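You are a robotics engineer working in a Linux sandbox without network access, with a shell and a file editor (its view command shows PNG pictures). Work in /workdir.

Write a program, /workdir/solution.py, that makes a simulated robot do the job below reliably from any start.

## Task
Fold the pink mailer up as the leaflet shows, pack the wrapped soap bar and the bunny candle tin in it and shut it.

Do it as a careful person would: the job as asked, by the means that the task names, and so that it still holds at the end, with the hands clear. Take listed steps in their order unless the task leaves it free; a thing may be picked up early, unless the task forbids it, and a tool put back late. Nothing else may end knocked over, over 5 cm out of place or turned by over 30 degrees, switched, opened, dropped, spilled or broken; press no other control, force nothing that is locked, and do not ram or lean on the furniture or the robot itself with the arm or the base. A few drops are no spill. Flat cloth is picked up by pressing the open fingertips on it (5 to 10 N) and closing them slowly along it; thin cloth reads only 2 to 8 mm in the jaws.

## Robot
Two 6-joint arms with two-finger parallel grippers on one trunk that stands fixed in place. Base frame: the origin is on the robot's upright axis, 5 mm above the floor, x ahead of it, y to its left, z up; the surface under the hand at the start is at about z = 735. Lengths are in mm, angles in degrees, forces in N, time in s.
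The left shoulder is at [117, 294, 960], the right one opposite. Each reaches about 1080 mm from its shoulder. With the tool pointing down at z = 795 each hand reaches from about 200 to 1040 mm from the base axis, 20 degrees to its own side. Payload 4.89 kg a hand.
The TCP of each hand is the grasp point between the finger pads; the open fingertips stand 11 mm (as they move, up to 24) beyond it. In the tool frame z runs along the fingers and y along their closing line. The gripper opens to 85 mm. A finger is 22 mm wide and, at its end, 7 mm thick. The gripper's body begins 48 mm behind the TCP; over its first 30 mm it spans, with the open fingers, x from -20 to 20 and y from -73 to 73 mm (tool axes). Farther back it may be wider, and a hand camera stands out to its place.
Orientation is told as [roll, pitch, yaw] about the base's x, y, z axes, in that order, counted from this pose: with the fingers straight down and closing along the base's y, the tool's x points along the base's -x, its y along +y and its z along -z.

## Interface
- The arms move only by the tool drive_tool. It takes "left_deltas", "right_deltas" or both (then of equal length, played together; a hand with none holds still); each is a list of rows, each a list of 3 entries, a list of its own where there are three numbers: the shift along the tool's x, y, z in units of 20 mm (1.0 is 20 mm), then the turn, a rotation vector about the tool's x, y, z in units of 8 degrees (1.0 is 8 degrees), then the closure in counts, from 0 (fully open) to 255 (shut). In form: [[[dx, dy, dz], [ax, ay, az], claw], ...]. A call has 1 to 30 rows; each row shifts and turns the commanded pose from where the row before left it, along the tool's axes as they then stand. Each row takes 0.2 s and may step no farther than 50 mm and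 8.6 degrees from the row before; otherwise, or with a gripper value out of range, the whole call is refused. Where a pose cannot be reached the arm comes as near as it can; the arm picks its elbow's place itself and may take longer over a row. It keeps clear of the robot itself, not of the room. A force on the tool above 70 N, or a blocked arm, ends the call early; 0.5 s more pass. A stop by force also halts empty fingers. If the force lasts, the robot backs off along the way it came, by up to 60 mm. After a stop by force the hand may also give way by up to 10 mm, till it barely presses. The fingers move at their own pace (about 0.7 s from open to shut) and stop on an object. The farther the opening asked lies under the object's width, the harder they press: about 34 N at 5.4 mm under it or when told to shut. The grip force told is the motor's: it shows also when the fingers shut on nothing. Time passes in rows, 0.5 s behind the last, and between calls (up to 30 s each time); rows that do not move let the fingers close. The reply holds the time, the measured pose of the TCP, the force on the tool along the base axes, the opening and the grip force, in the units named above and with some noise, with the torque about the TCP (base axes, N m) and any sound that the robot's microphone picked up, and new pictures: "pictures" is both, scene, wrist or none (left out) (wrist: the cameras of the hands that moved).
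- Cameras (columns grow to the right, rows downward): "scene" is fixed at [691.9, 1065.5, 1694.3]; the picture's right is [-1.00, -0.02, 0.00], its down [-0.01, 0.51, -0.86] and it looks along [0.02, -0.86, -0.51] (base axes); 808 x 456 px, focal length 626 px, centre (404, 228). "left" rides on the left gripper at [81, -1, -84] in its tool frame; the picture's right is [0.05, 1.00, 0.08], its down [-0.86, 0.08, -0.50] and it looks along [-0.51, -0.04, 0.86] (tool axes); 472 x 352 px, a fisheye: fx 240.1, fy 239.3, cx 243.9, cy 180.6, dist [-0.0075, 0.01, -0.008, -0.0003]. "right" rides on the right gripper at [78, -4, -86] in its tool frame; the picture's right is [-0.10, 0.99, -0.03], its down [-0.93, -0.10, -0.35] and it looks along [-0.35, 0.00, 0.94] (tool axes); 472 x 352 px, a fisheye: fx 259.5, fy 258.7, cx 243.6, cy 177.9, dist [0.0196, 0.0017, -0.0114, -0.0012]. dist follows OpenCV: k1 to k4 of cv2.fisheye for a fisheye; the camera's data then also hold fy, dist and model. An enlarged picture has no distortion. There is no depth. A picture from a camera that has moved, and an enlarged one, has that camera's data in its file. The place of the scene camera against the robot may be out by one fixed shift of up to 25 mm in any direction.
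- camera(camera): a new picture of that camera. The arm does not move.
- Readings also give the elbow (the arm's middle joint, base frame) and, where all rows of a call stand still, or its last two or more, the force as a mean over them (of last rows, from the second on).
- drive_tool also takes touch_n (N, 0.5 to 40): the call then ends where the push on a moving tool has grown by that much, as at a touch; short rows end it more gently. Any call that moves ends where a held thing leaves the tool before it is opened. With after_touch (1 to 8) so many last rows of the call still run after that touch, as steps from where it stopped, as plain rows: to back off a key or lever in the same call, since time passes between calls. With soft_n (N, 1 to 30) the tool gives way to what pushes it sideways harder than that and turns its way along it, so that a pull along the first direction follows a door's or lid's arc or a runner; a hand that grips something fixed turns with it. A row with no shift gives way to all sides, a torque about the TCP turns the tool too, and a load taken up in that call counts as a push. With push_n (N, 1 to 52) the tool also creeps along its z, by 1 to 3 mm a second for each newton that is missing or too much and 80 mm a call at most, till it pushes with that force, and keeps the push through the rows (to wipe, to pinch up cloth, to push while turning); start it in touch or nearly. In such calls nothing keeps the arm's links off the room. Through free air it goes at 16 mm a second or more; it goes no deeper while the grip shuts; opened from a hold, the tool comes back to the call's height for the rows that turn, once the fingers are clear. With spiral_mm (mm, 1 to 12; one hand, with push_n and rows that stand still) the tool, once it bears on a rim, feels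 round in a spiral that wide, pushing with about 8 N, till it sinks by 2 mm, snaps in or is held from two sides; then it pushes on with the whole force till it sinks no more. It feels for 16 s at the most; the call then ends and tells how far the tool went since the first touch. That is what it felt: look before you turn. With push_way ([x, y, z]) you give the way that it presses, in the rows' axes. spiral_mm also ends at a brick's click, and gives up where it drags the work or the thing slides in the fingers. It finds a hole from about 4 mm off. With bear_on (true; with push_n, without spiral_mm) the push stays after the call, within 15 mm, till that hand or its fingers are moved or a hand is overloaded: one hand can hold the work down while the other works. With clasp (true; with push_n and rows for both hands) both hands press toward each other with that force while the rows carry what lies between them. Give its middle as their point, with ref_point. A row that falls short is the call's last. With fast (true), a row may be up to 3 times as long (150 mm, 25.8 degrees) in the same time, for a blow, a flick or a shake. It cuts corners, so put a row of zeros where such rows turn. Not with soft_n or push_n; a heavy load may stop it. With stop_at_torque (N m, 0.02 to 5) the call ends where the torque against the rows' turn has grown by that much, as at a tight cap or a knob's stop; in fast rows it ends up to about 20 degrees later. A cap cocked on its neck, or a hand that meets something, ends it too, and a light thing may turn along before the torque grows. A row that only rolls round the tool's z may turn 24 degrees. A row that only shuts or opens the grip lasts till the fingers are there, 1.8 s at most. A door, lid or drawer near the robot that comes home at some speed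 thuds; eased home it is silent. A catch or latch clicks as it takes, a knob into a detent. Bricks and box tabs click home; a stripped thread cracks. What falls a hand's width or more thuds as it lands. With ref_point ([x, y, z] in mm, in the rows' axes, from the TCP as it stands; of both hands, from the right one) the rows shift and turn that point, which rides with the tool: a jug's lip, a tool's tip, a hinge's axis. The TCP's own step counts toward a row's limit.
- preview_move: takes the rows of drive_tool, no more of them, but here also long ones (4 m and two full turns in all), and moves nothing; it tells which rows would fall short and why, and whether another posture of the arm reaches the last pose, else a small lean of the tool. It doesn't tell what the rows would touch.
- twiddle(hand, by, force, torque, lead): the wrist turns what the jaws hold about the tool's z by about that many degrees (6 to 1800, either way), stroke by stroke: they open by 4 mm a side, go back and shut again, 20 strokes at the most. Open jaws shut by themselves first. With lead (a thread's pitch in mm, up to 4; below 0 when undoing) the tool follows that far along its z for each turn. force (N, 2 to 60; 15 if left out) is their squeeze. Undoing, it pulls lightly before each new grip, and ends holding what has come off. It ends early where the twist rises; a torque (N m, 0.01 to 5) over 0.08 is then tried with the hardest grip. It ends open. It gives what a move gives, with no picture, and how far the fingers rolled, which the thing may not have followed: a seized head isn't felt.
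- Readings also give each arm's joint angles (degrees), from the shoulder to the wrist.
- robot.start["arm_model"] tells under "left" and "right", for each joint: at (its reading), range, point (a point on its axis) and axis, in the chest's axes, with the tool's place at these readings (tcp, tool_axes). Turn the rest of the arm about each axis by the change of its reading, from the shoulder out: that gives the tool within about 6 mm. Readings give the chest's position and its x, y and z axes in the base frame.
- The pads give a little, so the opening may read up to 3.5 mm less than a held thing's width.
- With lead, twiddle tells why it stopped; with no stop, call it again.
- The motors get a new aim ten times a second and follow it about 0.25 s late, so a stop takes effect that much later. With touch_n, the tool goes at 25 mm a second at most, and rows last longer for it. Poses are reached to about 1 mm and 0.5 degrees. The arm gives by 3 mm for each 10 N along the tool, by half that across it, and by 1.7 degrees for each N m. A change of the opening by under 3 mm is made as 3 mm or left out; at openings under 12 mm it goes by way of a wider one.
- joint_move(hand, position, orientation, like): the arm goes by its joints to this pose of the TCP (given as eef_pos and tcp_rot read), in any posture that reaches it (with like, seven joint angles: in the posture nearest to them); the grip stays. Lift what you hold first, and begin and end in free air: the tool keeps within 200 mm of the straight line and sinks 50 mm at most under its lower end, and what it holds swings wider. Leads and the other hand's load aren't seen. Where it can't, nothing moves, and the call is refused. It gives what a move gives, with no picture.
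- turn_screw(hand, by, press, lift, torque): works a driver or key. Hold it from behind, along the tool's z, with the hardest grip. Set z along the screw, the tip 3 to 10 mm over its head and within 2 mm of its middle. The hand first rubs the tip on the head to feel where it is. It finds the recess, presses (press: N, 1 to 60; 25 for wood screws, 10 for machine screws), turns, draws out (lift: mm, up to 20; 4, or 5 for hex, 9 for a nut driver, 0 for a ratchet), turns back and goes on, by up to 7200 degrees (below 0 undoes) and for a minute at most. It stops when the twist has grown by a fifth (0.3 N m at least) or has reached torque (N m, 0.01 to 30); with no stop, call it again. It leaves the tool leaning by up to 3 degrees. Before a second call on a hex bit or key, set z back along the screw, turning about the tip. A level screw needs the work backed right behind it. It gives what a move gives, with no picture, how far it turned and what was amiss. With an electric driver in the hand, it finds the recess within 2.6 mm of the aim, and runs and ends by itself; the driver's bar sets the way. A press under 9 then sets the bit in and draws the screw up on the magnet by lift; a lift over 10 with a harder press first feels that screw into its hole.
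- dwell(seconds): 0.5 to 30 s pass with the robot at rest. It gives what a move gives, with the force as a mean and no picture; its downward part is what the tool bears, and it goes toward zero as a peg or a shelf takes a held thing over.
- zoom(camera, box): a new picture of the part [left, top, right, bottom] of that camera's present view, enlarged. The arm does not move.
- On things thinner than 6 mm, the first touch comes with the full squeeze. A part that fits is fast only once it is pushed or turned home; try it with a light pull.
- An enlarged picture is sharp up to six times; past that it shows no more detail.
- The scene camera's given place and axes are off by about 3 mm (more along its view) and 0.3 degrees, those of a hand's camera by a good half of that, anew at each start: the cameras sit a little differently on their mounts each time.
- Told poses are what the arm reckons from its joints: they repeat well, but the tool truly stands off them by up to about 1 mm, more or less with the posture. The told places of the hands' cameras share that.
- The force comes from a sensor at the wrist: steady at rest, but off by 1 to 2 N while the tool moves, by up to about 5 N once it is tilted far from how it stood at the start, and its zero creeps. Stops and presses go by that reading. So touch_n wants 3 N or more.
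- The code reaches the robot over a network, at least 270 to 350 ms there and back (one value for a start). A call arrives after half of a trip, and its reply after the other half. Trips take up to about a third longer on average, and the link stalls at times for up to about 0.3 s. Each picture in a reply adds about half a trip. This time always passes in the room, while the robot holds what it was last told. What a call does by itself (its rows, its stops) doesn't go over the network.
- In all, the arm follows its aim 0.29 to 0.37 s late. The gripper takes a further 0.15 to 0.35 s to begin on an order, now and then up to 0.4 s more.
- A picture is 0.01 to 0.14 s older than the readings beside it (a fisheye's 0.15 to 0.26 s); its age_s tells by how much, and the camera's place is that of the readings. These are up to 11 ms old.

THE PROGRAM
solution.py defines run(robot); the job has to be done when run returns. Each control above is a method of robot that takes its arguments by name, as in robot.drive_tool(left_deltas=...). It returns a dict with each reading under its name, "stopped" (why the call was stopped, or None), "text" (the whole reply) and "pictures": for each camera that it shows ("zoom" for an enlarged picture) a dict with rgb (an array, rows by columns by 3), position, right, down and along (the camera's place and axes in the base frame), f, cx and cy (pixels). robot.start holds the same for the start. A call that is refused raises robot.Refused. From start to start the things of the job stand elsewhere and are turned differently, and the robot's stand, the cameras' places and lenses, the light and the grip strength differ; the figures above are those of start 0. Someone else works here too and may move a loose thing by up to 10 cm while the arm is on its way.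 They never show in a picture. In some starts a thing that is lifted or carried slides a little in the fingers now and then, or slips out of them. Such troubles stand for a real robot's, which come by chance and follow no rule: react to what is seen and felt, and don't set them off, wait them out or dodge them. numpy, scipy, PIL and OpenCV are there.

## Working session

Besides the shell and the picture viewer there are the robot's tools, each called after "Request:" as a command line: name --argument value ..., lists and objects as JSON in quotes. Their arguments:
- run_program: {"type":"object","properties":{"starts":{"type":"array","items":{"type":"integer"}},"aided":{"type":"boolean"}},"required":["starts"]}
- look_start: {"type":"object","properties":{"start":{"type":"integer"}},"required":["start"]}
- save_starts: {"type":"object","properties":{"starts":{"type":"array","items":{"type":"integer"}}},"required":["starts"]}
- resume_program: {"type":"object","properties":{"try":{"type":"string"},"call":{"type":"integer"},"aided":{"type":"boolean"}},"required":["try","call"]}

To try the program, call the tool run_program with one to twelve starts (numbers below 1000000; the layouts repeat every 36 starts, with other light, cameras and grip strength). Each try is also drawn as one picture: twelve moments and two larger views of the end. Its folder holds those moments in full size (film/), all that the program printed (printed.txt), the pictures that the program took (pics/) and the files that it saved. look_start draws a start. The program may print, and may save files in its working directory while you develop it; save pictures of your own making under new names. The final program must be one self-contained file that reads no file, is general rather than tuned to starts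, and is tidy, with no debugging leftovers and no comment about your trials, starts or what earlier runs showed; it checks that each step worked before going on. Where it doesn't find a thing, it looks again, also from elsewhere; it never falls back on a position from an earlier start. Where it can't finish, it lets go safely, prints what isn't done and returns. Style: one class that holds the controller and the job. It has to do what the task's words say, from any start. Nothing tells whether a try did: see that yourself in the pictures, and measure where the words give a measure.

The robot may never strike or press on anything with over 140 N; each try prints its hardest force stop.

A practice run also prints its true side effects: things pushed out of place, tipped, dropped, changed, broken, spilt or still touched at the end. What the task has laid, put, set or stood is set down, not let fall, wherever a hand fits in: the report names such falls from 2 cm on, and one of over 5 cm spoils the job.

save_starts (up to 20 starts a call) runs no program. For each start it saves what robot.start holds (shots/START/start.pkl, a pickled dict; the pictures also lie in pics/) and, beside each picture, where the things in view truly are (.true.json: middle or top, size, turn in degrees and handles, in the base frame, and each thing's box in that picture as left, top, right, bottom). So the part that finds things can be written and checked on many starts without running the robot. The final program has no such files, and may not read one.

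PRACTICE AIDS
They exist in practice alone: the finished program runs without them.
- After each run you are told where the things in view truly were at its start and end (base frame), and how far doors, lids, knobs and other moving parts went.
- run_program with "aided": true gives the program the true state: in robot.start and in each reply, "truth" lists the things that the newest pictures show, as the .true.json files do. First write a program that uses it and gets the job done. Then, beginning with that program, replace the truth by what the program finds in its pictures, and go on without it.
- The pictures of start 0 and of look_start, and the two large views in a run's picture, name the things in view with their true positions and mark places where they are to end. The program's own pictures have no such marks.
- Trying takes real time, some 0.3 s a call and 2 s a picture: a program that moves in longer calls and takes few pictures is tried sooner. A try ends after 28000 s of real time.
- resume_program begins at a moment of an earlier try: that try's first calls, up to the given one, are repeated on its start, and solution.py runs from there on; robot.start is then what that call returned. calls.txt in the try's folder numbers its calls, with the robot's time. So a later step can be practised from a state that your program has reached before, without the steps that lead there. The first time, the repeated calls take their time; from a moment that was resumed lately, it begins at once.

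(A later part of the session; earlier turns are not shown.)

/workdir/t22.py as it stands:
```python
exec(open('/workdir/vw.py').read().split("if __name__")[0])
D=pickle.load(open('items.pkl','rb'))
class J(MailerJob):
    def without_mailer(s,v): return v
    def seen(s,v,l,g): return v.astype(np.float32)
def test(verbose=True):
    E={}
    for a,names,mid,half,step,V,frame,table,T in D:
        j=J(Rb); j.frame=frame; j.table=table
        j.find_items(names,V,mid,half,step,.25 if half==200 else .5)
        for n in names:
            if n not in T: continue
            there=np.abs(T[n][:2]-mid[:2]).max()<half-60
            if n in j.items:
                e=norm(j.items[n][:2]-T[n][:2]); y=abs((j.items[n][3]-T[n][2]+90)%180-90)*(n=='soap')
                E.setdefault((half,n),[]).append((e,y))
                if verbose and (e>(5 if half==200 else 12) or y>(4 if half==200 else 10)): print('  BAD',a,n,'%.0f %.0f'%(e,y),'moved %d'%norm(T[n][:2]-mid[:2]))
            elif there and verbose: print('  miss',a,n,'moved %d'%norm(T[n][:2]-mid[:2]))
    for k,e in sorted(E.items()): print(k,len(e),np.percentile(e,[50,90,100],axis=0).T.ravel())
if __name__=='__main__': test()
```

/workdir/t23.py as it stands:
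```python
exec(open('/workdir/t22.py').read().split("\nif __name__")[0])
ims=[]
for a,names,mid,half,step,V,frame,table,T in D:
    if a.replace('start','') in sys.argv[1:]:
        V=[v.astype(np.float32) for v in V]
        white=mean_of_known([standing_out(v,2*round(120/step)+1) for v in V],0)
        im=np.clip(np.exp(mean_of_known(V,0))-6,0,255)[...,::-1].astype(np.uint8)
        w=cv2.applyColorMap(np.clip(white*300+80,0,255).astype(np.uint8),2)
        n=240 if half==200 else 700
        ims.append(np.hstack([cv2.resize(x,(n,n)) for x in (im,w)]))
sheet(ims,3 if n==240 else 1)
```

```bash
cd /workdir && cat src/f_steps.py
```

```text
    # ------------------------------------------------------------ folding

    def survey(self):
        """Finds the mailer, the table's edges, the items and whatever else stands there."""
        views = [self.photo(g) for g in HANDS] + self.overview()
        self.search(views, "pale", (700, -50), (330, 700), range(0, 360, 5))
        if self.fit(views, reach=(25, 12, 5), level=not self.folds) < 0.6:
            raise RuntimeError("the mailer was not found")
        self.find_table(views)
        self.find_items(ITEMS, views, self.frame, 700, 4)
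        if len(self.items) < len(ITEMS):
            raise RuntimeError("the soap and the tin were not both found")
        self.map_things(views)

    def expect(self, name, least, most):
        if not least <= self.folds[name] <= most:
            raise RuntimeError(f"the fold {name} stands at {self.folds[name]:.0f} degrees")

    def steady(self, g, pose, force=45):
        """Holds the mailer down for hand g, which then checks that it has stayed in place."""
        before = self.frame
        self.hold(-g, placed(before, pose, -g), force)
        shift = self.look([g])
        if shift > 12:
            raise RuntimeError("the mailer has shifted")
        if shift < 4:
            self.frame = (self.frame + before) / 2

    def lift_flap(self, g, name, hinge, out, length, R, first=36, second=60):
        """Pries a flap up by its cut edge if it lies flat, then gets under it and raises it farther."""
        hinge, out = vec(*hinge, 0), vec(*out, 0)
        edge = -np.sign(R[:, 0] @ out)

        def at(radius, angle, height):
            return tip_at(hinge + radius * (out * cos(angle) + UP * sin(angle)) + UP * height, R, edge)

        self.move(g, *(at(length + 8, 0, z) for z in (35, 16, 9, 6, 3.5, 1, -1.3, -3.5)))
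        floor = self.fingertip(g, edge)[2]
        if name == "front":
            self.frame, floor = self.frame + vec(0, 0, floor, 0), 0
        rest = min(self.folds.get(name, 0), second - 10)
        if rest < 12:
            self.move(g, at(length - 5, 0, floor - 3), step=4)
            length = (self.fingertip(g, edge) - hinge) @ out
            self.move(g, *(at(length - np.interp(a, (0, 8, first), (5, 8.5, 9)), a, floor - max(0, 2 - a / 4))
                           for a in (1.5, 3, 5, 7, 9, 12, 15, *np.linspace(19, first, 5))))
            rest = 0.6 * (first - 12)
            self.move(g, at(length - 7, first - 8, floor), at(length - 3, rest + 6, floor),
                      at(length + 4, rest + 2, floor))
        below = floor + 1 - min(length * sin(rest), 20)
        self.move(g, at(length + 3, 0, floor + 1),
                  *(at(length - np.interp(a, (20, 45), (5, 1)), a, below) for a in np.linspace(rest + 1, second, 9)))

    def fold_front_wall(self):
        if self.attempt:
            self.survey()
        _, g, x, camera, holding = self.plan_front_wall()
        R, edge = aim(camera), np.sign(camera)
        lookout = opened(tip_at((g * x, -100, 190), R), 85)
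        self.travel({g: placed(self.frame, lookout, g), -g: shifted(holding, z=120)})
        self.hold(-g, holding)
        self.frame[2] += (self.measured(-g)[0] - holding[0])[2]
        if self.look([g], "front") > 25:
            raise RuntimeError("the mailer has shifted")

        def behind(angle):
            return tip_at(wall_face(g * x, -1, angle, 55), R, edge)

        self.lift_flap(g, "front", (g * x, -HALF_DEPTH), (0, -1), WALL, R)
        self.move(g, *map(behind, range(78, 159, 10)))
        self.robot.dwell(seconds=9)
        self.move(g, *map(behind, range(140, 69, -14)), tip_at((g * x, -75, 95), R, edge), lookout)
        self.folds.update({"front": 89, ("front ear", 1): -18, ("front ear", -1): -18})
        self.look([g], "front")
        self.expect("front", 65, 135)
        self.folds["front"] = 89
        self.rise(-g, 200)

    def carry(self):
        """Takes the blank by its front wall to where both hands can work on it, first clearing the items away."""
        if self.attempt:
            self.survey()
        self.spot, self.lid_hand = self.plan_spot()
        _, g, way, swept = self.plan_carry()
        before = self.frame
        floor = np.r_[swept, located(self.spot, FLOOR_NEEDED)]
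        for name in self.items_on(floor):
            self.put_aside(name, self.free_places(name, floor))
        over = opened(shifted(way[0], z=150), 85)
        self.travel({g: over, -g: self.parking(-g, [over, *way])})
        if self.look([g]) > 12:
            raise RuntimeError("the mailer has shifted")
        self.frame = before
        self.drive(g, opened(shifted(way[0], z=60), 60), opened(way[0], 60), step=25)
        width = self.grip(g, 0)
        if not 1.5 < width < 6:
            raise RuntimeError("the front wall is not in the jaws")
        self.load[g] = width
        self.drive(g, *way[1:], step=12)
        self.release(g, 48)
        self.rise(g, 150)
        self.frame = vec(*self.spot[:2], self.frame[2], self.spot[3])
        self.springy = {"front"}
        if self.inspect(("front ear", 1), ("front ear", -1)) > 25:
            raise RuntimeError("the mailer has not arrived")

    def calibrate(self):
        """Looks at the blank from several sides, to learn how the cameras sit on the hands."""
        views = []
        for g in HANDS:
            self.move(-g, shifted(HOME, z=80))
            for pose in CALIBRATION:
                self.move(g, pose, rest=1)
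                views.append(self.photo(g))
        self.gather(LOOKOUT)
        if self.fit(views, calibrate=True) < 0.6:
            raise RuntimeError("the views of the mailer do not agree")

    def curl_tuck(self):
        """Bends the tuck flap up, so that a finger can get under the lid."""
        g = self.lid_hand
        self.steady(g, HOLD_BASE, 49)
        self.move(g, tip_at((100, 200, 110), aim(-45)), tip_at((0, 285, 60), aim(-90)))
        self.lift_flap(g, "tuck", (0, 214), (0, 1), 56.8, aim(-90), second=76)
        self.move(g, *(tip_at(point, aim(-90), 1) for point in ((0, 245, 36), (0, 275, 30), (0, 275, 70))), LOOKOUT)
        self.folds["tuck"] = 36
        self.look([g], "tuck")
        self.expect("tuck", 27, 70)

    def fold_back_wall(self):
        g = self.lid_hand
        self.move(g, *(tip_at((x, 252, z), LEDGE, 1) for x, z in ((94, 70), (92, 18.5), (70, 18.5), (62, 19))))
        self.move(g, *(under_lid(a, 62) for a in (8, 12, 16, 21, 27)),
                  *map(under_lid, range(34, 105, 7)), rest=10)
        self.move(g, *map(under_lid, range(94, 43, -10)))
        self.move(-g, shifted(HOLD_BASE, z=6), backed(HOLD_BASE, 90), shifted(HOLD_SIDE, z=90))
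        self.hold(-g, placed(self.frame, HOLD_SIDE, -g))
        self.move(g, *map(under_lid, range(54, 105, 10)))
        self.move(g, *map(back_push, (98, 105, 112)), step=15)
        self.move(g, *map(back_push, (120, 128)), step=15)
        self.move(g, *map(back_push, (136, 146, 154, 162)), step=15)
        self.robot.dwell(seconds=9)
        self.move(g, *map(back_push, (140, 128, 112, 98, 80)),
                  tip_at((60, 125, 190), aim(180, 20)), tip_at((200, 130, 170), aim(-90)), shifted(HOME, z=60), LOOKOUT)
        self.rise(-g, 120)
        self.folds.update({"back": 89, ("back ear", 1): -21, ("back ear", -1): -21})
        self.springy.add("back")
        self.inspect(("back ear", 1), ("back ear", -1))
        self.expect("back", 78, 100)

    def fold_ears(self, g):
        ears = [("back ear", g), ("front ear", g)]
        self.steady(g, HOLD_SIDE)
        for side in (1, -1):
            beside = beside_ear(side)
            if side > 0:
                self.move(g, tip_at((195, 30, 190), aim(15, 20)), tip_at((185, 70, 90), aim(30, 30, 10)))
            else:
                self.move(g, tip_at((165, -20, 85), beside[1]))
            self.move(g, shifted(beside, 8, -10 * side, 35), beside, shifted(beside, -16))
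            self.move(g, *(ear_push(side, a) for a in (*range(-30, 151, 15), 160)), rest=8)
            self.move(g, *(ear_push(side, a) for a in (140, 120, 100)), shifted(ear_push(side, 100), 30, 0, 20))
        self.move(g, tip_at((160, -10, 130), aim(-90, 15)))
        self.rise(-g, 120)
        self.folds.update(dict.fromkeys(ears, 88))
        self.inspect(*ears)
        for ear in ears:
            self.expect(ear, 55, 125)

    def square_walls(self, g):
        """Pushes the front and back walls fully upright."""
        def front(a):
            return touching(wall_face(70, -1, a, 52), vec(0, sin(a), cos(a)), aim(-90, 20, -5))

        def back(a):
            return touching(wall_face(60, 1, a, 148), vec(0, -1, 0), aim(-90, 20))

        self.move(g, shifted(front(60), 110, 0, 130), shifted(front(60), 80, 0, 60), front(60))
        self.move(g, front(95), front(70), step=6)
        self.move(g, shifted(front(70), 90, 0, 30), (vec(190, -20, 200), aim(-90, 20), 0),
                  shifted(back(70), 110, 0, 30), back(70))
        self.move(g, back(89.5), back(75), step=10)
        self.move(g, shifted(back(70), 120, 0, 20))

    def raise_side(self, g):
        """Creases a side wall, stands it up and turns its inner half over the ears."""
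        self.move(g, tip_at((240, -21, 140), aim(0)))
        self.lift_flap(g, ("inner", g), (161, -21), (1, 0), WALL, aim(0), 42, 66)
        self.move(g, *(side_push(a, 68 - a / 5, 49) for a in range(20, 91, 10)), step=10, rest=8)
        self.move(g, side_push(65, 38, 49), side_push(38, 22, 49), side_push(38, 22, 21))
        self.move(g, *(side_push(a, 5 + a / 2, 21) for a in range(50, 91, 10)), step=10)
        self.move(g, *(straddle(140, 21, 19, 14, camera) for camera in range(-15, -91, -15)))
        self.move(g, *(straddle(*row) for row in ((155, 23, 20, 15), (170, 26, 20, 16), (185, 29, 18, 18),
                                                  (200, 31, 15, 20), (215, 34, 12, 23), (230, 38, 9, 26),
                                                  (245, 44, 5, 29), (256, 49, 2, 32))), step=4, rest=1)
        self.move(g, astride(73, 14), step=3, rest=2)

    def press_side(self, g):
        """Presses on a rolled side wall till its tab clicks; squeezing the wall steers the tab to its slot."""
        strokes = [(72, 9), (50, 9)] + 3 * [(72, 9), (72, 4), (72, 9), (46, 9), (46, 4), (46, 9)]
        for height, opening in strokes:
            self.move(g, astride(height, opening), step=3, rest=5)
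            if self.clicks:
                break
        else:
            raise RuntimeError("the side wall's tab did not click home")
        for height, opening in ((height, 9), (48, 9), (66, 9), (66, 15), (47, 15)):
            self.move(g, astride(height, opening), step=3, rest=2)

    def roll_side(self, g):
        """Rolls a side wall in, while the other hand presses on the floor or grips the finished wall."""
        second = ("rim", -g) in self.folds
        if not self.attempt:
            self.clicks = 0
        if not self.clicks:
            if second:
                self.move(-g, opened(IN_FRONT, 26), backed(astride(68, 26), 90), astride(68, 26), step=25)
                self.move(-g, astride(60, 5), rest=3)
                if not 6 < self.measured(-g)[2] < 13:
                    raise RuntimeError("the finished side wall is not in the jaws")
                self.look([g])
            else:
                self.move(-g, *WAY_INSIDE)
                self.steady(g, HOLD_INSIDE)
                self.square_walls(g)
            self.raise_side(g)
            self.press_side(g)
            for hand in (g, -g)[:1 + second]:
                self.move(hand, astride(68, 15), astride(68, 26), rest=3)
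                self.move(hand, backed(astride(68, 26), 90), opened(IN_FRONT, 26))
            if not second:
                self.move(-g, *WAY_INSIDE[::-1])
        self.folds.update({("outer", g): 90, ("rim", g): 92, ("inner", g): 88,
                           ("front ear", g): 90, ("back ear", g): 90, "front": 90, "back": 90})
        self.springy = {"lid"}
        self.inspect(("outer", g))
        self.expect(("outer", g), 80, 100)

    # ------------------------------------------------------------ packing and shutting

    def approach(self, name, grips, goals):
        """Takes a hand close to an item and finds its exact place; returns that hand."""
        tried = []
        for _ in range(4):
            before = self.items[name]
            _, g, grip, way = self.plan_transfer(name, grips, goals)
            lookout = self.plan_lookout(g, before, way[0], tried)
            self.travel({g: self.aloft(lookout), -g: self.parking(-g, [lookout, *way, placed(self.frame, grip)])})
            self.drive(g, lookout, rest=1)
            view = self.photo(g)
            seen = self.find_items([name], [view], before, 200, 1.5, 0.25)
            if seen and norm(self.items[name][:2] - before[:2]) < 25:
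                return g
            self.drive(g, self.aloft(lookout))
            if not seen:
                if tried:
                    self.find_items([name], self.overview(), self.frame, 700, 4)
                tried.append(view["position"])
        raise RuntimeError(f"the {name} was not found")

    def slide_out(self, name):
        """Slides an item that the jaws cannot get round to open table, with the fingertips on its top."""
        g, pose, shift = self.plan_slide(name)
        for hand in HANDS:
            self.rise(hand, 270)
        self.travel({g: self.aloft(pose), -g: self.parking(-g, [pose, shifted(pose, *shift)])})
        self.drive(g, shifted(pose, z=40))
        self.hold(g, pose, 18)
        self.drive(g, shifted(self.pose[g], *shift), step=6)
        self.rise(g, 270)
        self.items[name] = self.items[name] + vec(*shift, 0)

    def take(self, name, grips, goals):
        """Picks an item up and brings it over one of these frames; returns the hand and its grip."""
        room, g, grip, way = self.plan_transfer(name, grips, goals, [self.approach(name, grips, goals)])
        if room < -5:
            self.slide_out(name)
            room, g, grip, way = self.plan_transfer(name, grips, goals, [self.approach(name, grips, goals)])
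        if room < -10:
            raise RuntimeError(f"there is no room to take the {name}")
        over = shifted(way[1], z=80)
        balls = posture(g, *stacked(sweep(g, self.pose[g], [over])))[2]
        if gap_to(balls, BALL_RADII, self.raised_edges()).min() < 20:
            self.drive(g, self.aloft(self.pose[g]), self.aloft(over))
        self.drive(g, over, way[2])
        if self.drive(g, way[1], step=5, touch_n=10):
            raise RuntimeError(f"the fingers did not get round the {name}")
        squeeze = ITEMS[name][1] - 15
        width = self.grip(g, squeeze)
        if not -9 < width - ITEMS[name][1] < (7 if grips is PACKING_GRIPS else 18):
            self.grip(g, 85)
            raise RuntimeError(f"the {name} is not in the jaws")
        self.load[g] = width
        self.convey(g, name, *way[2:])
        return g, opened(grip, squeeze)

    def convey(self, g, name, *way):
        """Carries an item through base-frame poses and keeps note of where it has got to."""
        try:
            self.drive(g, *(opened(pose, self.pose[g][2]) for pose in way), step=25, rest=1)
        finally:
            p, R, _ = self.measured(g)
            self.items[name] = vec(*(p + 20 * R[:, 2])[:2], self.frame[2], unaim(R)[0])

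    def put_aside(self, name, goals):
        g, _ = self.take(name, ALL_GRIPS, goals)
        self.lower(g, 40)
        self.release(g, 24)
        self.rise(g, 270)

    def put_in(self, name):
        """Sets an item down in the mailer, by way of the table beside it if it is awkward to take."""
        gates = [vec(*located(self.frame, (215 * side, -10, 0)), self.frame[3]) for side in HANDS]
        room = self.plan_transfer(name, PACKING_GRIPS, gates)[0]
        if room < 8 and self.plan_transfer(name, ALL_GRIPS, gates)[0] > room + 5:
            self.put_aside(name, gates)
        g, grip = self.take(name, PACKING_GRIPS, gates)
        side = np.sign(self.local(self.pose[g][0])[0])
        x = 37 * (self.free_side if self.packed else -g)
        way = [placed(self.frame, pose) for pose in (shifted(grip, 215 * side, -10, 36), shifted(grip, 150 * side, -35, 90),
                                                     over_floor(grip, x, -40, 90), over_floor(grip, x, 2, 79))]
        self.convey(g, name, *way)
        if self.lower(g, 79) < (52 if self.packed else 40):
            self.convey(g, name, *way[::-1])
            raise RuntimeError(f"the {name} did not go down to the mailer's floor")
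        self.release(g, 9)
        self.drive(g, *(opened(pose, self.pose[g][2]) for pose in (backed(self.pose[g], 22), shifted(way[3], z=-12), way[2])),
                   step=15)
        self.move(g, IN_FRONT)
        return g

    def is_inside(self, name, g):
        """Tells whether an item lies in the mailer; of the first one it notes the place."""
        x = self.contents(g)
        if self.packed:
            x = x[x * self.free_side > 0]
        else:
            self.occupied = x
        return len(x) > 0.35 * ITEMS[name][0] * ITEMS[name][1]

    def pack(self, name):
        if not (self.attempt and self.is_inside(name, self.lid_hand) or self.is_inside(name, self.put_in(name))):
            raise RuntimeError(f"the {name} is not in the mailer")
        self.packed.append(name)
        del self.items[name]

    def stow_soap(self):
        """Makes sure that the soap keeps to one half of the floor, sliding it over if need be."""
        x = self.contents(self.lid_hand) if self.attempt else self.occupied
        if not len(x):
            raise RuntimeError("the soap is not in sight")
        g = self.free_side = 1 if x.mean() < 0 else -1
        near = np.percentile(x * g, 98)
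        if near < -5:
            return
        R = aim(-90, 0, -26)
        self.gather(shifted(IN_FRONT, 20, 0, 70))
        self.hold(-g, placed(self.frame, HOLD_RIM, -g), 35)
        self.move(g, *(tip_at((near + 22, y, z), R) for y, z in ((-65, 170), (-35, 90), (2, 12))), step=15)
        self.move(g, tip_at((0, 2, 12), R), step=5)
        self.move(g, tip_at((15, 2, 14), R), tip_at((15, -40, 100), R), IN_FRONT)
        self.rise(-g, 200)
        if (self.contents(g) * g > -4).sum() > 160:
            raise RuntimeError("the soap has not moved over")

    def fold_wing(self, g):
        self.inspect()
        self.steady(g, HOLD_RIM, 35)
        first = wing_push(-20)
        self.move(g, (vec(220, -20, 190), first[1], 0), shifted(first, 70, 0, 30), first)
        if self.move(g, *map(wing_push, range(0, 121, 15)), touch_n=14):
            raise RuntimeError("the fingers have caught on the wing")
        self.move(g, *map(wing_push, (135, 150, 158)), rest=15)
        self.move(g, wing_push(140), wing_push(125), shifted(wing_push(110), y=-30), (vec(200, -40, 190), aim(-60), 0))
        self.rise(-g, 130)
        self.folds["wing", g] = 93
        self.inspect(("wing", g))
        self.expect(("wing", g), 80, 125)

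    def shut(self):
        """Folds the tuck flap down, steers it in behind the front wall and presses the lid home."""
        g = self.lid_hand
        self.steady(g, HOLD_RIM, 35)
        first = tuck_drag(-8, 25, 46)
        self.move(g, shifted(first, z=40), first)
        self.move(g, *(tuck_drag(*row) for row in ((6, 36, 46), (9, 50, 45), (12, 65, 44), (15, 80, 42), (18, 95, 39),
                                                   (22, 105, 37), (30, 112, 36))), step=4)
        for row in ((80, 50, 5), (86, 32, 10), (88, 18, 15), (88, 10, 15), (88, 5, 15)):
            self.move(g, tuck_steer(*row), step=3)
            if self.force(g)[2] > 25:
                raise RuntimeError("the tuck flap did not go in")
        self.move(g, *(lid_press(66 + 3 * k, 15 * (1 - k) ** 1.5, 50 + 35 * k) for k in np.linspace(0.1, 1, 10)), rest=2)
        self.move(g, *map(lid_press, range(72, 91, 3)))
        self.move(g, shifted(lid_press(90), z=-13), step=3)
        self.robot.dwell(seconds=8)
        for hand in HANDS:
            self.rise(hand, 160)
        self.folds.update({"lid": 90, "tuck": 90})
        self.inspect("lid")
        self.expect("lid", 85, 100)

    # ------------------------------------------------------------ the job

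    def steps(self):
        """What is to be done, how, and the folds to measure before trying it again (None: it looks by itself)."""
        yield "find the things", self.survey, None
        yield "fold the front wall up", self.fold_front_wall, None
        yield "move the mailer to a free spot", self.carry, None
        yield "measure the mailer's place", self.calibrate, []
        yield "curl the tuck flap", self.curl_tuck, ["tuck"]
        yield "fold the back wall up", self.fold_back_wall, ["back", "lid", "tuck"]
        for g in HANDS:
            yield f"fold the {NAME[g]} ears in", partial(self.fold_ears, g), [("back ear", g), ("front ear", g)]
        for g in HANDS:
            yield f"roll the {NAME[g]} side wall in", partial(self.roll_side, g), [("outer", g), ("inner", g)]
        yield "pack the soap", partial(self.pack, "soap"), []
        yield "make room for the tin", self.stow_soap, []
        yield "pack the tin", partial(self.pack, "tin"), []
        for g in HANDS:
            yield f"fold the lid's {NAME[g]} wing", partial(self.fold_wing, g), [("wing", g)]
        yield "shut the lid", self.shut, ["lid", "tuck"]

    def try_step(self, text, step, folds):
        for self.attempt in range(4):
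            try:
                if self.attempt and folds is not None:
                    self.inspect(*folds)
                step()
                return True
            except RuntimeError as trouble:
                print(f"Could not {text}: {trouble}.")
            try:
                self.withdraw()
            except RuntimeError as trouble:
                print(f"Could not get clear: {trouble}.")
        return False

    def work(self):
        steps = list(self.steps())
        while steps and self.try_step(*steps[0]):
            steps.pop(0)
        print("Not done: " + ", ".join(step[0] for step in steps) + "." if steps else "The mailer is packed and shut.")


def run(robot):
    MailerJob(robot).work()
```

```bash
cd /workdir && cat src/c_poses.py src/d_move.py
```

```text
# ---------------------------------------------------------------- the right hand's poses in the mailer's frame

HOME = (vec(265, -10, 190), aim(-45), 0)
LOOKOUT = (vec(135, -15, 280), aim(0, 8), 85)
OVERHEAD = (vec(0, -20, 280), aim(-90, 0, -12), 85)
CALIBRATION = [(vec(-10, 40, 260), aim(-165), 85), OVERHEAD, LOOKOUT]
LEDGE = aim(180, 50)


def pressing(x, y, z, R, opening=0):
    return touching(vec(x, y, z), -UP, R, opening)


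HOLD_BASE = pressing(35, -8, CARD, aim(-90, 0, -12), 85)
HOLD_SIDE = pressing(170, 0, CARD, aim(0, 25), 85)
HOLD_INSIDE = pressing(42, 10, CARD, aim(-55, 5, -19))
HOLD_RIM = opened(tip_at((98.5, -24, 64), aim(0, 17)), 30)
IN_FRONT = (vec(140, -65, 200), aim(-65, 10, -12), 0)
WAY_INSIDE = [IN_FRONT, shifted(HOLD_INSIDE, 15, -60, 95), shifted(HOLD_INSIDE, 5, -28, 50), shifted(HOLD_INSIDE, 0, -6, 20)]


def blend(table, x):
    """Row of a table, interpolated at x in its first column."""
    table = np.array(table, float)
    return [np.interp(x, table[:, 0], column) for column in table.T[1:]]


def wall_face(x, side, angle, radius):
    """Point on the outside of the front (side -1) or back (+1) wall, folded to this angle."""
    return vec(x, side * (HALF_DEPTH + radius * cos(angle) + CARD / 2 * sin(angle)),
               radius * sin(angle) + CARD / 2 * (1 - cos(angle)))


def front_pinch(camera, lean, tilt=0, lift=0):
    return (vec(0, -HALF_DEPTH - 34 * sin(tilt), CARD / 2 + 34 * cos(tilt) + lift),
            turn(tilt) @ aim(camera, lean), 0)


def under_lid(angle, x=58):
    return tip_at((x, HALF_DEPTH + 200 * cos(angle), CARD / 2 + 200 * sin(angle)), LEDGE, 1)


def back_push(angle):
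    """Fingertips behind the raised lid; they slide down on to the back wall as it folds over."""
    radius, x, y = blend([(98, 155, 28, 24), (112, 110, 18, 20), (128, 55, 10, 8), (150, 58, 10, 0)], angle)
    return touching(wall_face(20, 1, angle, radius), vec(0, -sin(angle), cos(angle)), aim(180, x, y))


def ear_push(side, angle):
    """Fingertips low on the outside of a front (side -1) or back (+1) ear."""
    R = aim(*blend([(-30, 35, 38, 18), (0, 35, 40, 12), (30, 25, 38, 0), (60, 0, 28, -10), (90, -30, 16, -16),
                    (120, -50, 8, -18), (150, -70, 4, -22), (175, -85, 2, -25)] if side > 0 else
                   [(-30, -110, -5, -18), (0, -110, 4, -17), (30, -120, 15, -19), (60, -135, 25, -16),
                    (90, -145, 20, -9), (120, -135, 12, -5), (150, -115, 7, -3), (175, -95, 2, -2)], angle))
    along, way = vec(cos(angle), -side * sin(angle), 0), vec(-sin(angle), -side * cos(angle), 0)
    p = touching(vec(89.9, side * HALF_DEPTH, 0) + 37 * along - CARD / 2 * way, way, R)[0]
    return vec(p[0], p[1], pressing(0, 0, 7, R)[0][2]), R, 0


def beside_ear(side):
    return shifted(ear_push(side, -30), 30, 12 * side)


def inner_face(outer, rim, slope, radius, y):
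    """Point on the inner side wall's outside, and the way to push it, for these angles of the side."""
    way = vec(-sin(slope), 0, cos(slope))
    parts = ((WALL, outer), (6.9, outer + rim), (radius, slope))
    return vec(HALF_WIDTH, y, CARD / 2) + sum(n * vec(cos(a), 0, sin(a)) for n, a in parts) - CARD / 2 * way, way


def side_push(outer, bend, radius):
    """Fingertips under the inner side wall, which is bent this far against the outer one."""
    return tip_at(inner_face(outer, 10, outer + bend, radius, -21)[0], aim(0, outer / 4, -outer / 9), -1)


def straddle(slope, radius, lean, forward, camera=-90):
    """One finger on the inner side wall and, once that has come over, the other outside the outer wall."""
    R = turn(forward * -camera / 90) @ aim(camera, lean)
    point, way = inner_face(90, np.interp(slope, (235, 270), (12, 60)), slope, radius,
                            -10 * (1 + camera / 90) + 1.4 * (forward - 22))
    opening = max(0, (95 - point[0]) / cos(lean) * np.interp(slope, (140, 175), (0, 1)))
    return touching(point, way, R, opening, (-np.sign(R[0, 1]),) if opening else (-1, 1))


def astride(height, opening):
    """Jaws either side of a rolled side wall, with the palm at about this height."""
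    return vec(90, 11, height - 30.7), aim(-90, 0, -35), opening


def wing_push(angle):
    R = aim(-90, *blend([(-20, 20, 8), (0, 20, 5), (45, 26, 5), (90, 30, -15), (120, 20, -32), (170, 3, -38)], angle))
    along, way = vec(cos(angle), -sin(angle), 0), vec(-sin(angle), -cos(angle), 0)
    hinge = vec(82, np.interp(angle, (-20, 0, 60, 120, 160), (55, 46, 44, 54, 60)), 112)
    return touching(hinge + 42 * along - CARD / 2 * way, way, R)


def tuck_drag(lean, bend, radius):
    """Front finger of the open jaws on the tuck flap, with the lid leaning forward by lean."""
    way = vec(0, -cos(lean + bend), -sin(lean + bend))
    point = vec(20, 49, 64.4) + sum(n * vec(0, -sin(a), cos(a)) for n, a in ((LID, lean), (radius, lean + bend)))
    return touching(point - CARD / 2 * way, way, aim(0), 50, (1,))


def tuck_steer(forward, height, lean):
    """Open jaws over the lid's front fold, the front fingertip this far from the lid's hinge."""
    R = aim(0, 0, -lean)
    return vec(20, 50.2 - forward, 64.4 + height) - R @ vec(0, 25, tip_length(50)), R, 50


def lid_press(angle, lean=0, opening=85):
    """Rear fingertip on the middle of the lid, which is folded to this angle."""
    R = aim(0, 0, -lean)
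    point = vec(20, 50.2 - 44 * sin(angle), 64.4 + 44 * cos(angle))
    return point - R @ vec(0, -opening / 2, tip_length(opening)), R, opening


def item_grip(name, lean, tip=0):
    """Open jaws round the soap or the tin, in a frame under its middle with Y along it."""
    _, width, height, _ = ITEMS[name]
    R = turn(y=tip) @ aim(-90, 0, -lean)
    lowest = 1.5 + 32 * abs(sin(tip)) if tip else height - 16.3
    return vec(0, 0, lowest + 11 * abs(sin(lean))) - R[:, 2] * tip_length(width), R, 85


def over_floor(grip, x, y, z):
    """A gripped item over the mailer's floor, tipped so that the knuckles clear the nearer side wall."""
    tip = turn(y=-14 * np.sign(x))
    return vec(x, y, z) + tip @ grip[0], tip @ grip[1], grip[2]


PACKING_GRIPS = [(26, 0, 0), (22, 0, 0)]  # lean along the item, tip across it, skew against it
ALL_GRIPS = [*product((20, 0, -20, 38, -38), [0], (0, -20, 20)), *product((0, 20, -20), (-11, 11), [0])]
EVERY_HAND = stacked([HOME, *CALIBRATION, HOLD_SIDE, HOLD_INSIDE, tip_at((242, -21, 0), aim(0)), astride(64, 9),
                      *(shifted(ear_push(side, angle), y=4 * side - 4) for side in (-1, 1) for angle in (-30, 30, 60, 160)),
                      beside_ear(1), shifted(beside_ear(-1), y=-8),
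                      shifted(wing_push(-20), 60, 0, 30), wing_push(158),
                      shifted(item_grip("soap", 28), 0, -40, 90)])
LID_HAND = stacked([tip_at((0, 290, 0), aim(-90)), under_lid(5, 92), under_lid(70), back_push(80),
                    back_push(160), lid_press(105), tuck_drag(-8, 25, 46)])
FLOOR_NEEDED = np.array([(x, y, 0) for half, near, far in ((260, -55, 55), (165, -95, 115), (140, 115, 210), (110, 210, 275),
                                                           (20, 275, 305))
                         for x in np.linspace(-half, half, half // 12 + 2) for y in np.linspace(near, far, 6)])


class MailerJob:
    """The controller and the job."""

    def __init__(self, robot):
        self.robot = robot
        self.reading = robot.start
        self.pose = {g: self.measured(g) for g in HANDS}
        self.clicks = self.attempt = 0
        self.load = {}
        self.mount = {g: np.zeros(6) for g in HANDS}
        self.frame = vec(700, 0, 740, 0)
        self.folds = {}
        self.springy = set()
        self.items = {}
        self.packed = []
        self.table = self.heights = self.distances = None
        self.spot = self.lid_hand = self.occupied = self.free_side = None

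    # ------------------------------------------------------------ moving

    def measured(self, g):
        angles = self.reading[NAME[g] + "_tcp_rot"]
        R = Rotation.from_euler("xyz", angles, degrees=True).as_matrix() @ aim(180)
        return vec(*self.reading[NAME[g] + "_eef_pos"]), R, min(self.reading[NAME[g] + "_opening"], 85)

    def force(self, g):
        return vec(*self.reading[NAME[g] + "_contact_force"])

    def commanded(self, g):
        """A hand's commanded pose, reckoned from its readings: the arm gives under load."""
        p, R, _ = self.measured(g)
        felt = self.force(g)
        return p - 0.35 * felt * (norm(felt) > 6), R, self.pose[g][2]

    def local(self, point, g=1):
        """A base-frame point in the mailer's frame, mirrored for the left hand."""
        return (point - self.frame[:3]) @ turn(z=self.frame[3]) * vec(g, 1, 1)

    def fingertip(self, g, edge=0):
        p, R, _ = self.measured(g)
        return self.local(p + R @ vec(11 * edge, 0, 24), g)

    def aloft(self, pose):
        """The pose straight above, at a height that clears the open lid."""
        return shifted(pose, z=self.frame[2] + 290 - pose[0][2])

    def load_lost(self):
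        return any(self.measured(g)[2] < width - min(4.5, 0.6 * width) for g, width in self.load.items())

    def shortfall(self):
        """Tells whether the last call's poses were out of reach, or only just short of it."""
        if "out of reach" not in self.reading["text"]:
            return None
        misses = re.findall(r"short by ([\d.]+) mm and ([\d.]+) degrees", self.reading["text"])
        slight = misses and all(float(mm) < 7 and float(degrees) < 2 for mm, degrees in misses)
        return "just short" if slight else "out of reach"

    def play(self, ways, rest=0, **options):
        """Drives the hands through poses that are a row apart, then rests; tells whether a touch ended it."""
        count = max(map(len, ways.values())) + rest
        ways = {g: (way + way[-1:] * count)[:count] for g, way in ways.items()}
        done = 0
        while done < count:
            deltas = {}
            for g, way in ways.items():
                rows = deltas[NAME[g] + "_deltas"] = []
                for goal in way[done:done + 30]:
                    p, R, _ = self.pose[g]
                    rows.append([((goal[0] - p) @ R / 20).tolist(), (turn_between(R, goal[1]) / 8).tolist(),
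                                 int(np.clip(round(255 - 3 * goal[2]), 0, 255))])
                    self.pose[g] = goal
            try:
                self.reading = self.robot.drive_tool(**deltas, **options)
                stop = self.reading["stopped"] or self.shortfall()
                self.clicks += "click" in self.reading["text"]
            except self.robot.Refused as refusal:
                stop = f"refused: {refusal}"
            if not stop and not self.load_lost():
                done += 30
                continue
            # After any stop both hands go on from their measured poses.
            pressing_on = {g: [pose] for g, pose in self.pose.items()
                           if g not in ways and norm(pose[0] - self.measured(g)[0]) > 3}
            self.pose = {g: self.commanded(g) for g in HANDS}
            if self.load_lost():
                self.load = {}
                raise RuntimeError("the load has slipped out of the jaws")
            if not re.search("held thing|changed by|just short", stop):
                raise RuntimeError(f"a move was stopped ({stop})")
            if pressing_on:
                self.play(pressing_on)
            if "changed by" in stop:
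                return True
            if stop == "just short":
                done += 30
            else:
                done = min(done + int(re.search(r"row (\d+)|$", stop)[1] or 30), count - 1)
        return False

    def drive(self, g, *goals, step=40, **options):
        """Moves a hand through base-frame poses, at most step mm a row."""
        return self.play({g: sweep(g, self.pose[g], goals, step)}, **options)

    def move(self, g, *goals, **options):
        """Moves a hand through poses of the mailer's frame, mirrored for the left hand."""
        return self.drive(g, *(placed(self.frame, goal, g) for goal in goals), **options)

    def grip(self, g, opening):
        """Sets the jaws and returns the opening that they reach."""
        self.drive(g, opened(self.pose[g], opening), rest=3)
        return self.measured(g)[2]

    def rise(self, g, height):
        """Lifts a hand till its TCP is this high above the table, drawing it in if the arm is too short for that."""
        lack = self.frame[2] + height - self.pose[g][0][2]
        if lack > 1:
            way = [shifted(self.pose[g], z=z) for z in (*np.arange(25, lack, 25), lack)]
            spare = posture(g, *stacked(way))[1]
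            self.drive(g, *(shifted(pose, 1.5 * min(0, reach - 3)) for pose, reach in zip(way, spare)))

    def travel(self, goals):
        """Takes both hands through free air, together or in turn, whichever keeps them farther apart."""
        ways = {g: [self.pose[g]] + sweep(g, self.pose[g], [goals.get(g, self.pose[g])]) for g in HANDS}
        balls = {g: posture(g, *stacked(ways[g]))[2] for g in HANDS}
        rows = np.arange(len(ways[1]) + len(ways[-1]))

        def gap(waits):
            return min(60, arm_gap(*(balls[g][np.clip(rows - waits[g], 0, len(ways[g]) - 1)] for g in HANDS)).min())

        waits = max(({1: 0, -1: 0}, {1: len(ways[-1]), -1: 0}, {1: 0, -1: len(ways[1])}), key=gap)
        self.play({g: ways[g][:1] * waits[g] + ways[g][1:] for g in HANDS}, rest=3)
        for g in HANDS:
            if norm(self.pose[g][0] - self.measured(g)[0]) > 1.2:
                self.pose[g] = opened(self.measured(g), self.pose[g][2])

    def gather(self, pose):
        """Takes both hands to a pose of the mailer's frame and its mirror image."""
        self.travel({g: placed(self.frame, pose, g) for g in HANDS})

    def hold(self, g, pose, force=45):
        """Brings a hand down on a base-frame pose and leaves it pressing there."""
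        if norm(self.pose[g][0] - pose[0]) > 70:
            self.drive(g, backed(pose, 70))
        if self.drive(g, shifted(pose, z=12), step=5, touch_n=8):
            raise RuntimeError("the holding hand met something on its way")
        self.drive(g, shifted(pose, z=-0.3 * force), step=4)
        for _ in range(3):
            felt = self.force(g)
            if abs(felt[2] - force) < 4:
                return
            self.drive(g, shifted(self.pose[g], *0.35 * felt[:2], 0.45 * (felt[2] - force)), step=6)
        if self.force(g)[2] < force / 2:
            raise RuntimeError("the holding hand found nothing to press on")

    def lower(self, g, depth):
        """Lowers a hand gently by at most depth, till it bears on something; returns how far it went."""
        top = self.pose[g]
        self.drive(g, shifted(top, z=-depth), step=5, touch_n=6)
        return top[0][2] - self.measured(g)[0][2]

    def release(self, g, by):
        self.grip(g, self.load.pop(g) + by)

    def withdraw(self):
        """Sets down what is carried and takes the hands clear, the one that holds the mailer down last."""
        for g in list(self.load):
            self.lower(g, self.fingertip(g)[2] - 4)
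            self.release(g, 16)
        for g in sorted(HANDS, key=lambda hand: self.force(hand)[2]):
            if 5 < self.measured(g)[2] < 24:
                self.grip(g, 26)
            if self.fingertip(g)[2] < 170:
                eased = shifted(opened(self.measured(g), self.pose[g][2]), z=4)
                self.drive(g, eased, backed(eased, 90), step=20)
            self.rise(g, 270)

    # ------------------------------------------------------------ planning

    def room(self, g, p, R):
        """Room to spare in each of these poses, against the arm's limits and all that stands round it."""
        joints, reach, balls = posture(g, p, R)
        heights = balls[..., 2] - self.frame[2]
        gaps = np.minimum(self.on_table(balls)[..., 1], self.clearance(balls)) - BALL_RADII
        from_trunk = (balls[:, :-5, 0] - BALL_RADII[:-5]).min(1) - TRUNK_FRONT
        from_stops = np.minimum(joints - JOINT_RANGE[:, 0], JOINT_RANGE[:, 1] - joints).min(1)
        from_table = (heights - BALL_RADII)[:, 1:].min(1)
        limits = np.min([reach - 5, from_trunk, 7 * from_stops], 0)
        return np.min([gaps[:, 1:].min(1), 3 * from_table, limits, 5 * limits], 0), balls

    def room_along(self, g, way):
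        """Least room on a way of poses; none if the last joint would have to pass its stop."""
        rolls = posture(g, *stacked(way))[0][:, 5]
        return self.room(g, *stacked(way))[0].min() - 1000 * (np.abs(np.diff(rolls)).max() > 180)

    def room_beside(self, g, p, R, mailer):
        """Room to spare in each of these poses and on the way down to them, also against these points of the mailer."""
        rooms = []
        for height in (0, 40, 80, 120):
            room, balls = self.room(g, p + height * UP, R)
            rooms += [room, gap_to(balls[:, 1:], BALL_RADII[1:] + 8, mailer)]
        return np.min(rooms, 0)

    def raised_edges(self):
        """Points on those parts of the mailer that stand up from the table."""
        points = folded(self.frame, self.folds, EDGE_PANEL[::8], EDGE_POINT[::8])
        return points[points[:, 2] > self.frame[2] + 15]

    def clearance(self, points):
        """Distance of points from the mapped things."""
        cells = (points - vec(*np.subtract(MAP_MIDDLE, MAP_HALF), self.frame[2])) / MAP_STEP
        return ndimage.map_coordinates(self.distances, np.moveaxis(cells, -1, 0)[::-1], order=1, mode="nearest")

    def parking(self, g, way):
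        """Pose for a hand that keeps it clear of the other hand's way."""
        spots = [(vec(x, -g * y, self.frame[2] + 330), aim(180), self.pose[g][2])
                 for x in (340, 420, 500) for y in range(0, 750, 50)]
        room, balls = self.room(g, *stacked(spots))
        gap = arm_gap(balls[:, None], posture(-g, *stacked(way))[2]).min(1)
        detour = norm(stacked(spots)[0] - self.pose[g][0])
        return spots[np.argmax(np.minimum(np.minimum(2 * room, gap), 90) - detour / 50)]

    def plan_spot(self):
        """Where to fold, so that both hands have room, and which hand does the lid."""
        plans = []
        for depth, left, yaw in product(range(85, 330, 15), range(470, 660, 15), range(-106, -73, 4)):
            spot = vec(*located(self.table, (depth, left, 0)), yaw)
            floor = located(spot, FLOOR_NEEDED)
            corners = located(spot, [(240 * g, -HALF_DEPTH, 0) for g in HANDS])
            free = min(self.clearance(floor).min(), self.on_table(corners).min() - 5)
            room = min(free, 20 * free, *(self.room(g, *placed(spot, EVERY_HAND, g))[0].min() for g in HANDS))
            cost = 8 * len(self.items_on(floor)) + abs(spot[0] - 560) / 40 + abs(spot[1]) / 80 + abs(yaw + 90) / 8
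            for g in HANDS:
                plans.append((min(room, self.room(g, *placed(spot, LID_HAND, g))[0].min(), 35) - cost, g, spot))
        _, g, spot = max(plans, key=lambda plan: plan[0])
        return spot, g

    def items_on(self, floor):
        """The items that lie on or near these points of the table."""
        return [name for name, place in self.items.items()
                if norm(floor[:, :2] - place[:2]).min() < 0.58 * ITEMS[name][0] + 14]

    def plan_front_wall(self):
        """Room, lifting hand, X and camera azimuth of its finger, and the other hand's holding pose."""
        leans = np.array(list(product((25, 35, 43, 50), range(-15, 200, 15), range(0, 360, 30))))
        holds = stacked([pressing(0, 90, CARD, aim(way + spin, lean * cos(way), lean * sin(way)))
                         for lean, way, spin in leans])
        plans = []
        for g, x, camera in product(HANDS, (-60, -24, 24, 60), (-90, 90)):
            way = [placed(self.frame, tip_at((x, y, z), aim(camera)))
                   for y, z in ((-135, 190), (-135, 0), (-62, 55), (-10, 28))]
            p, R = placed(self.frame, shifted(holds, x))
            room, balls = self.room(-g, p, R)
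            room = np.minimum(room, self.room(-g, p + 120 * UP, R)[0])
            room = np.minimum(room, arm_gap(balls[:, None], posture(g, *stacked(way))[2]).min(1))
            room = np.minimum(room, min(self.room_along(g, way), 30))
            merit = room - np.abs(leans[:, 0] - 33) / 3 - 3 * np.abs(sin(leans[:, 2])) - abs(x) / 12 - camera / 40
            i = merit.argmax()
            plans.append((merit[i], room[i], g, x, camera, (p[i], R[i], 0)))
        return max(plans, key=lambda plan: plan[0])[1:]

    def plan_carry(self):
        """Room, hand, way and swept floor for taking the blank by its front wall to the folding spot."""
        here, there = self.blank_middle(), located(self.spot, BLANK_MIDDLE)
        there[2] = here[2]
        short = wrap(self.spot[3] - self.frame[3])
        plans = []
        for swing, detour in product((short, short - 360 * np.sign(short)), (0, 60, 130)):
            frames = []
            for k in np.linspace(0, 1, int(abs(swing) / 12) + 8):
                yaw = self.frame[3] + swing * np.interp(k, (detour / 700, 1 - detour / 900), (0, 1))
                middle = here + k * (there - here) - vec(detour * abs(sin(180 * k)) ** 0.7, 0, 0)
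                frames.append(vec(*middle - turn(z=yaw) @ BLANK_MIDDLE, yaw))
            outline = np.array([located(frame, EDGE_POINT) for frame in frames])
            free = self.clearance(outline).min(1)
            free = min(30, free.min() + 30 - min(30, free[0], free[-1]), outline[..., 0].min() - TRUNK_FRONT)
            swept = outline[:, ::4].reshape(-1, 3)
            free -= 6 * len(self.items_on(swept))
            for g, camera, lean in product(HANDS, (0, 180), (0, -20, 20)):
                down, up = front_pinch(camera, lean), front_pinch(camera, lean, 19, 36)
                way = [placed(frames[0], down), *(placed(frame, up) for frame in frames), placed(frames[-1], down)]
                room = min(self.room_along(g, [shifted(way[0], z=150), *way]), 30)
                plans.append((room + free - abs(lean) / 4 - abs(swing) / 20 - detour / 40, room, g, way, swept))
        return max(plans, key=lambda plan: plan[0])[1:]

    def plan_lookout(self, g, place, then, tried):
        """Pose that shows an item steeply, from none of the tried places, with little turn to the next pose."""
        poses = [(place[:3] + 20 * UP - 115 * R[:, 2], R, 85)
                 for R in (aim(*a) for a in product(range(0, 360, 20), range(-36, 25, 12), range(-36, 37, 12)))]
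        p, R = stacked(poses)
        eye = p + R @ vec(80, 0, -85)
        sameness = sum(np.maximum(0, 100 - norm(eye - other)) for other in tried)
        roll = np.abs(posture(g, p, R)[0][:, 5] - posture(g, *stacked([then]))[0][0, 5])
        merit = np.interp(self.room_beside(g, p, R, self.raised_edges()), (-200, 5, 30), (-1000, 5, 30))
        return poses[np.argmax(merit - norm(eye[:, :2] - place[:2]) / 5 - roll / 10 - sameness / 2)]

    def plan_slide(self, name):
        """Hand, its pose on top of a hemmed-in item, and the shift that takes the item to open table."""
        place, mailer = self.items[name][:3], self.raised_edges()
        ends = place + [(80 * cos(a), 80 * sin(a), 0) for a in range(0, 360, 15)]
        gaps = [self.clearance(ends), self.on_table(ends)[:, 0] + 40, self.on_table(ends)[:, 1] - 40,
                norm(ends[:, None, :2] - mailer[:, :2]).min(1), norm(ends - self.frame[:3]) - HALF_DEPTH]
        gaps += [norm(ends - other[:3]) for key, other in self.items.items() if key != name]
        shift = ends[np.argmax(np.minimum(np.min(gaps, 0), 120) - norm(ends - self.spot[:3]) / 10)] - place
        angles = np.array(list(product(range(0, 360, 15), (-35, -25, -15, 15, 25, 35))))
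        poses = [pressing(*place + ITEMS[name][2] * UP, turn(z=camera) @ aim(0, lean)) for camera, lean in angles]
        p, R = stacked(poses)
        plans = []
        for g in HANDS:
            room = np.minimum(self.room_beside(g, p, R, mailer), self.room_beside(g, p + shift, R, mailer))
            merit = np.minimum(room, 25) - np.abs(angles[:, 1]) / 5
            plans.append((merit.max(), g, merit.argmax()))
        room, g, best = max(plans)
        if room < -10:
            raise RuntimeError(f"there is no room to get at the {name}")
        return g, poses[best], shift

    def plan_transfer(self, name, grips, goals, hands=HANDS):
        """Room, hand, grip and way (over an item, round it, up and along) for taking it to one of these frames."""
        place = self.items[name]
        mailer = self.raised_edges()
        yaws = range(0, 360, 30) if name == "tin" else place[3] + vec(-90, 90)
        k = np.linspace(0, 1, 16)
        best = (-np.inf,)
        for (lean, tip, skew), yaw, g in product(grips, yaws, hands):
            grip, start = item_grip(name, lean, tip), vec(*place[:3], yaw + skew)
            down = [placed(start, shifted(grip, z=120)), placed(start, grip)]
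            most = min(self.room_beside(g, *stacked(down[1:]), mailer)[0], 25)
            for goal, bow, pace, long in product(goals, (0, 0.25, -0.25, 0.5, -0.5), (1, 2, -2), (0, 1)):
                shift, swing = goal[:3] - start[:3], wrap(goal[3] - start[3])
                swing -= 360 * np.sign(swing) * long
                cost = (abs(tip) + abs(skew) / 1.5 + abs(lean - grips[0][0]) / 6
                        + abs(swing) / 25 + norm(shift) / 50 + 6 * abs(bow))
                if most - cost <= best[0]:
                    continue
                path = start[:3] + 36 * UP + np.outer(k, shift) + bow * np.outer(sin(180 * k), np.cross(UP, shift))
                turned = start[3] + swing * np.clip(abs(pace) * k - (pace < 0), 0, 1)
                way = down + [placed(vec(*point, angle), grip) for point, angle in zip(path, turned)]
                balls = posture(g, *stacked(way))[2]
                room = min(most, self.room_along(g, way), self.clearance(path + 10 * UP).min() - 25,
                           gap_to(balls, BALL_RADII, mailer).min() - 8, gap_to(path, 50, mailer))
                best = max(best, (room - cost, room, g, grip, way), key=lambda plan: plan[0])
        return best[1:]

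    def free_places(self, name, floor):
        """Frames near the folding spot where an item would be off this floor and clear of everything else."""
        radius = 0.58 * ITEMS[name][0]
        points = located(self.spot, plane_grid((0, 120, 0), (480, 240), 30).reshape(-1, 3))
        gaps = [self.clearance(points) - 40, self.on_table(points)[:, 0] - 40, self.on_table(points)[:, 1] - 130,
                norm(points[:, None] - floor).min(1) - 30, points[:, 0] - 340]
        gaps += [norm(points - place[:3]) - 100 for other, place in self.items.items() if other != name]
        cost = (norm(points - self.items[name][:3]) + norm(points - self.spot[:3])
                - 30 * np.minimum(np.min(gaps, 0) - radius, 0))
        return [vec(*point, self.spot[3] + yaw) for point in points[np.argsort(cost)[:5]] for yaw in range(0, 360, 60)]
```

```bash
cd /workdir && export OMP_NUM_THREADS=1 OPENBLAS_NUM_THREADS=1; python3 t23.py 054_262:226 054_262:237 051_27:228; time python3 t24.py .012 "(-1,1,.6)" 3 200,700 v
```

```text
===== ['.012', '(-1,1,.6)', '3', '200,700', 'v']
tin true [0.68 0.81 0.98] false [0.3  0.45 0.53] margin [0.22 0.42 0.63] err [1.23 3.38 5.09] yaw [0. 0. 0.] rank [1. 5.]
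soap true [0.   0.75 0.96] false [0.38 0.55 0.59] margin [-0.4   0.28  0.54] err [  1.22   4.7  583.21] yaw [ 0.3  1.6 88. ] rank [ 3. 99.]
    054_start262:237 soap [  0.     0.4  507.14   8.    99.     1.41 168.08]
    051_start27:228 soap [  0.     0.37 583.21   3.    99.    81.69  55.58]
    054_start262:226 soap [  0.43   0.57  21.86  88.    10.     1.48 148.65]
    050_start27:269 soap [ 0.76  0.57  0.72  0.5   0.   69.52 82.56]
    053_start220:247 tin [  0.68   0.46   2.49   0.     0.    74.01 183.39]
    051_start27:228 soap [  0.     0.37 583.21   3.    99.    81.69  55.58]
    054_start262:237 soap [  0.     0.4  507.14   8.    99.     1.41 168.08]
tin true [0.4  0.54 0.86] false [0.51 0.56 0.58] margin [-0.01  0.05  0.36] err [2.64 6.55 8.62] yaw [0. 0. 0.] rank [0. 0.]
soap true [0.52 0.56 0.77] false [0.44 0.51 0.54] margin [0.07 0.09 0.32] err [ 3.31  7.09 10.89] yaw [0.5  2.27 3.2 ] rank [0. 1.]
    040_start1:all tin [  0.46   0.48   1.14   0.     0.   240.45 414.25]
    044_start1:all tin [  0.47   0.48   0.94   0.     0.   240.17 413.32]
    042_start1:all tin [  0.49   0.49   0.95   0.     0.   240.18 413.32]
    054_start253:all tin [  0.4    0.38   4.74   0.     0.   239.83 366.7 ]
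    042_start10:all soap [  0.52   0.45   2.68   0.     0.   368.28 763.54]
    053_start233:all soap [  0.74   0.42  10.89   0.3    0.   362.84 579.4 ]
    042_start3:all soap [  0.6    0.45  10.54   1.7    1.   275.56 535.91]
real	0m36.257s
user	0m35.797s
sys	0m0.444s
```

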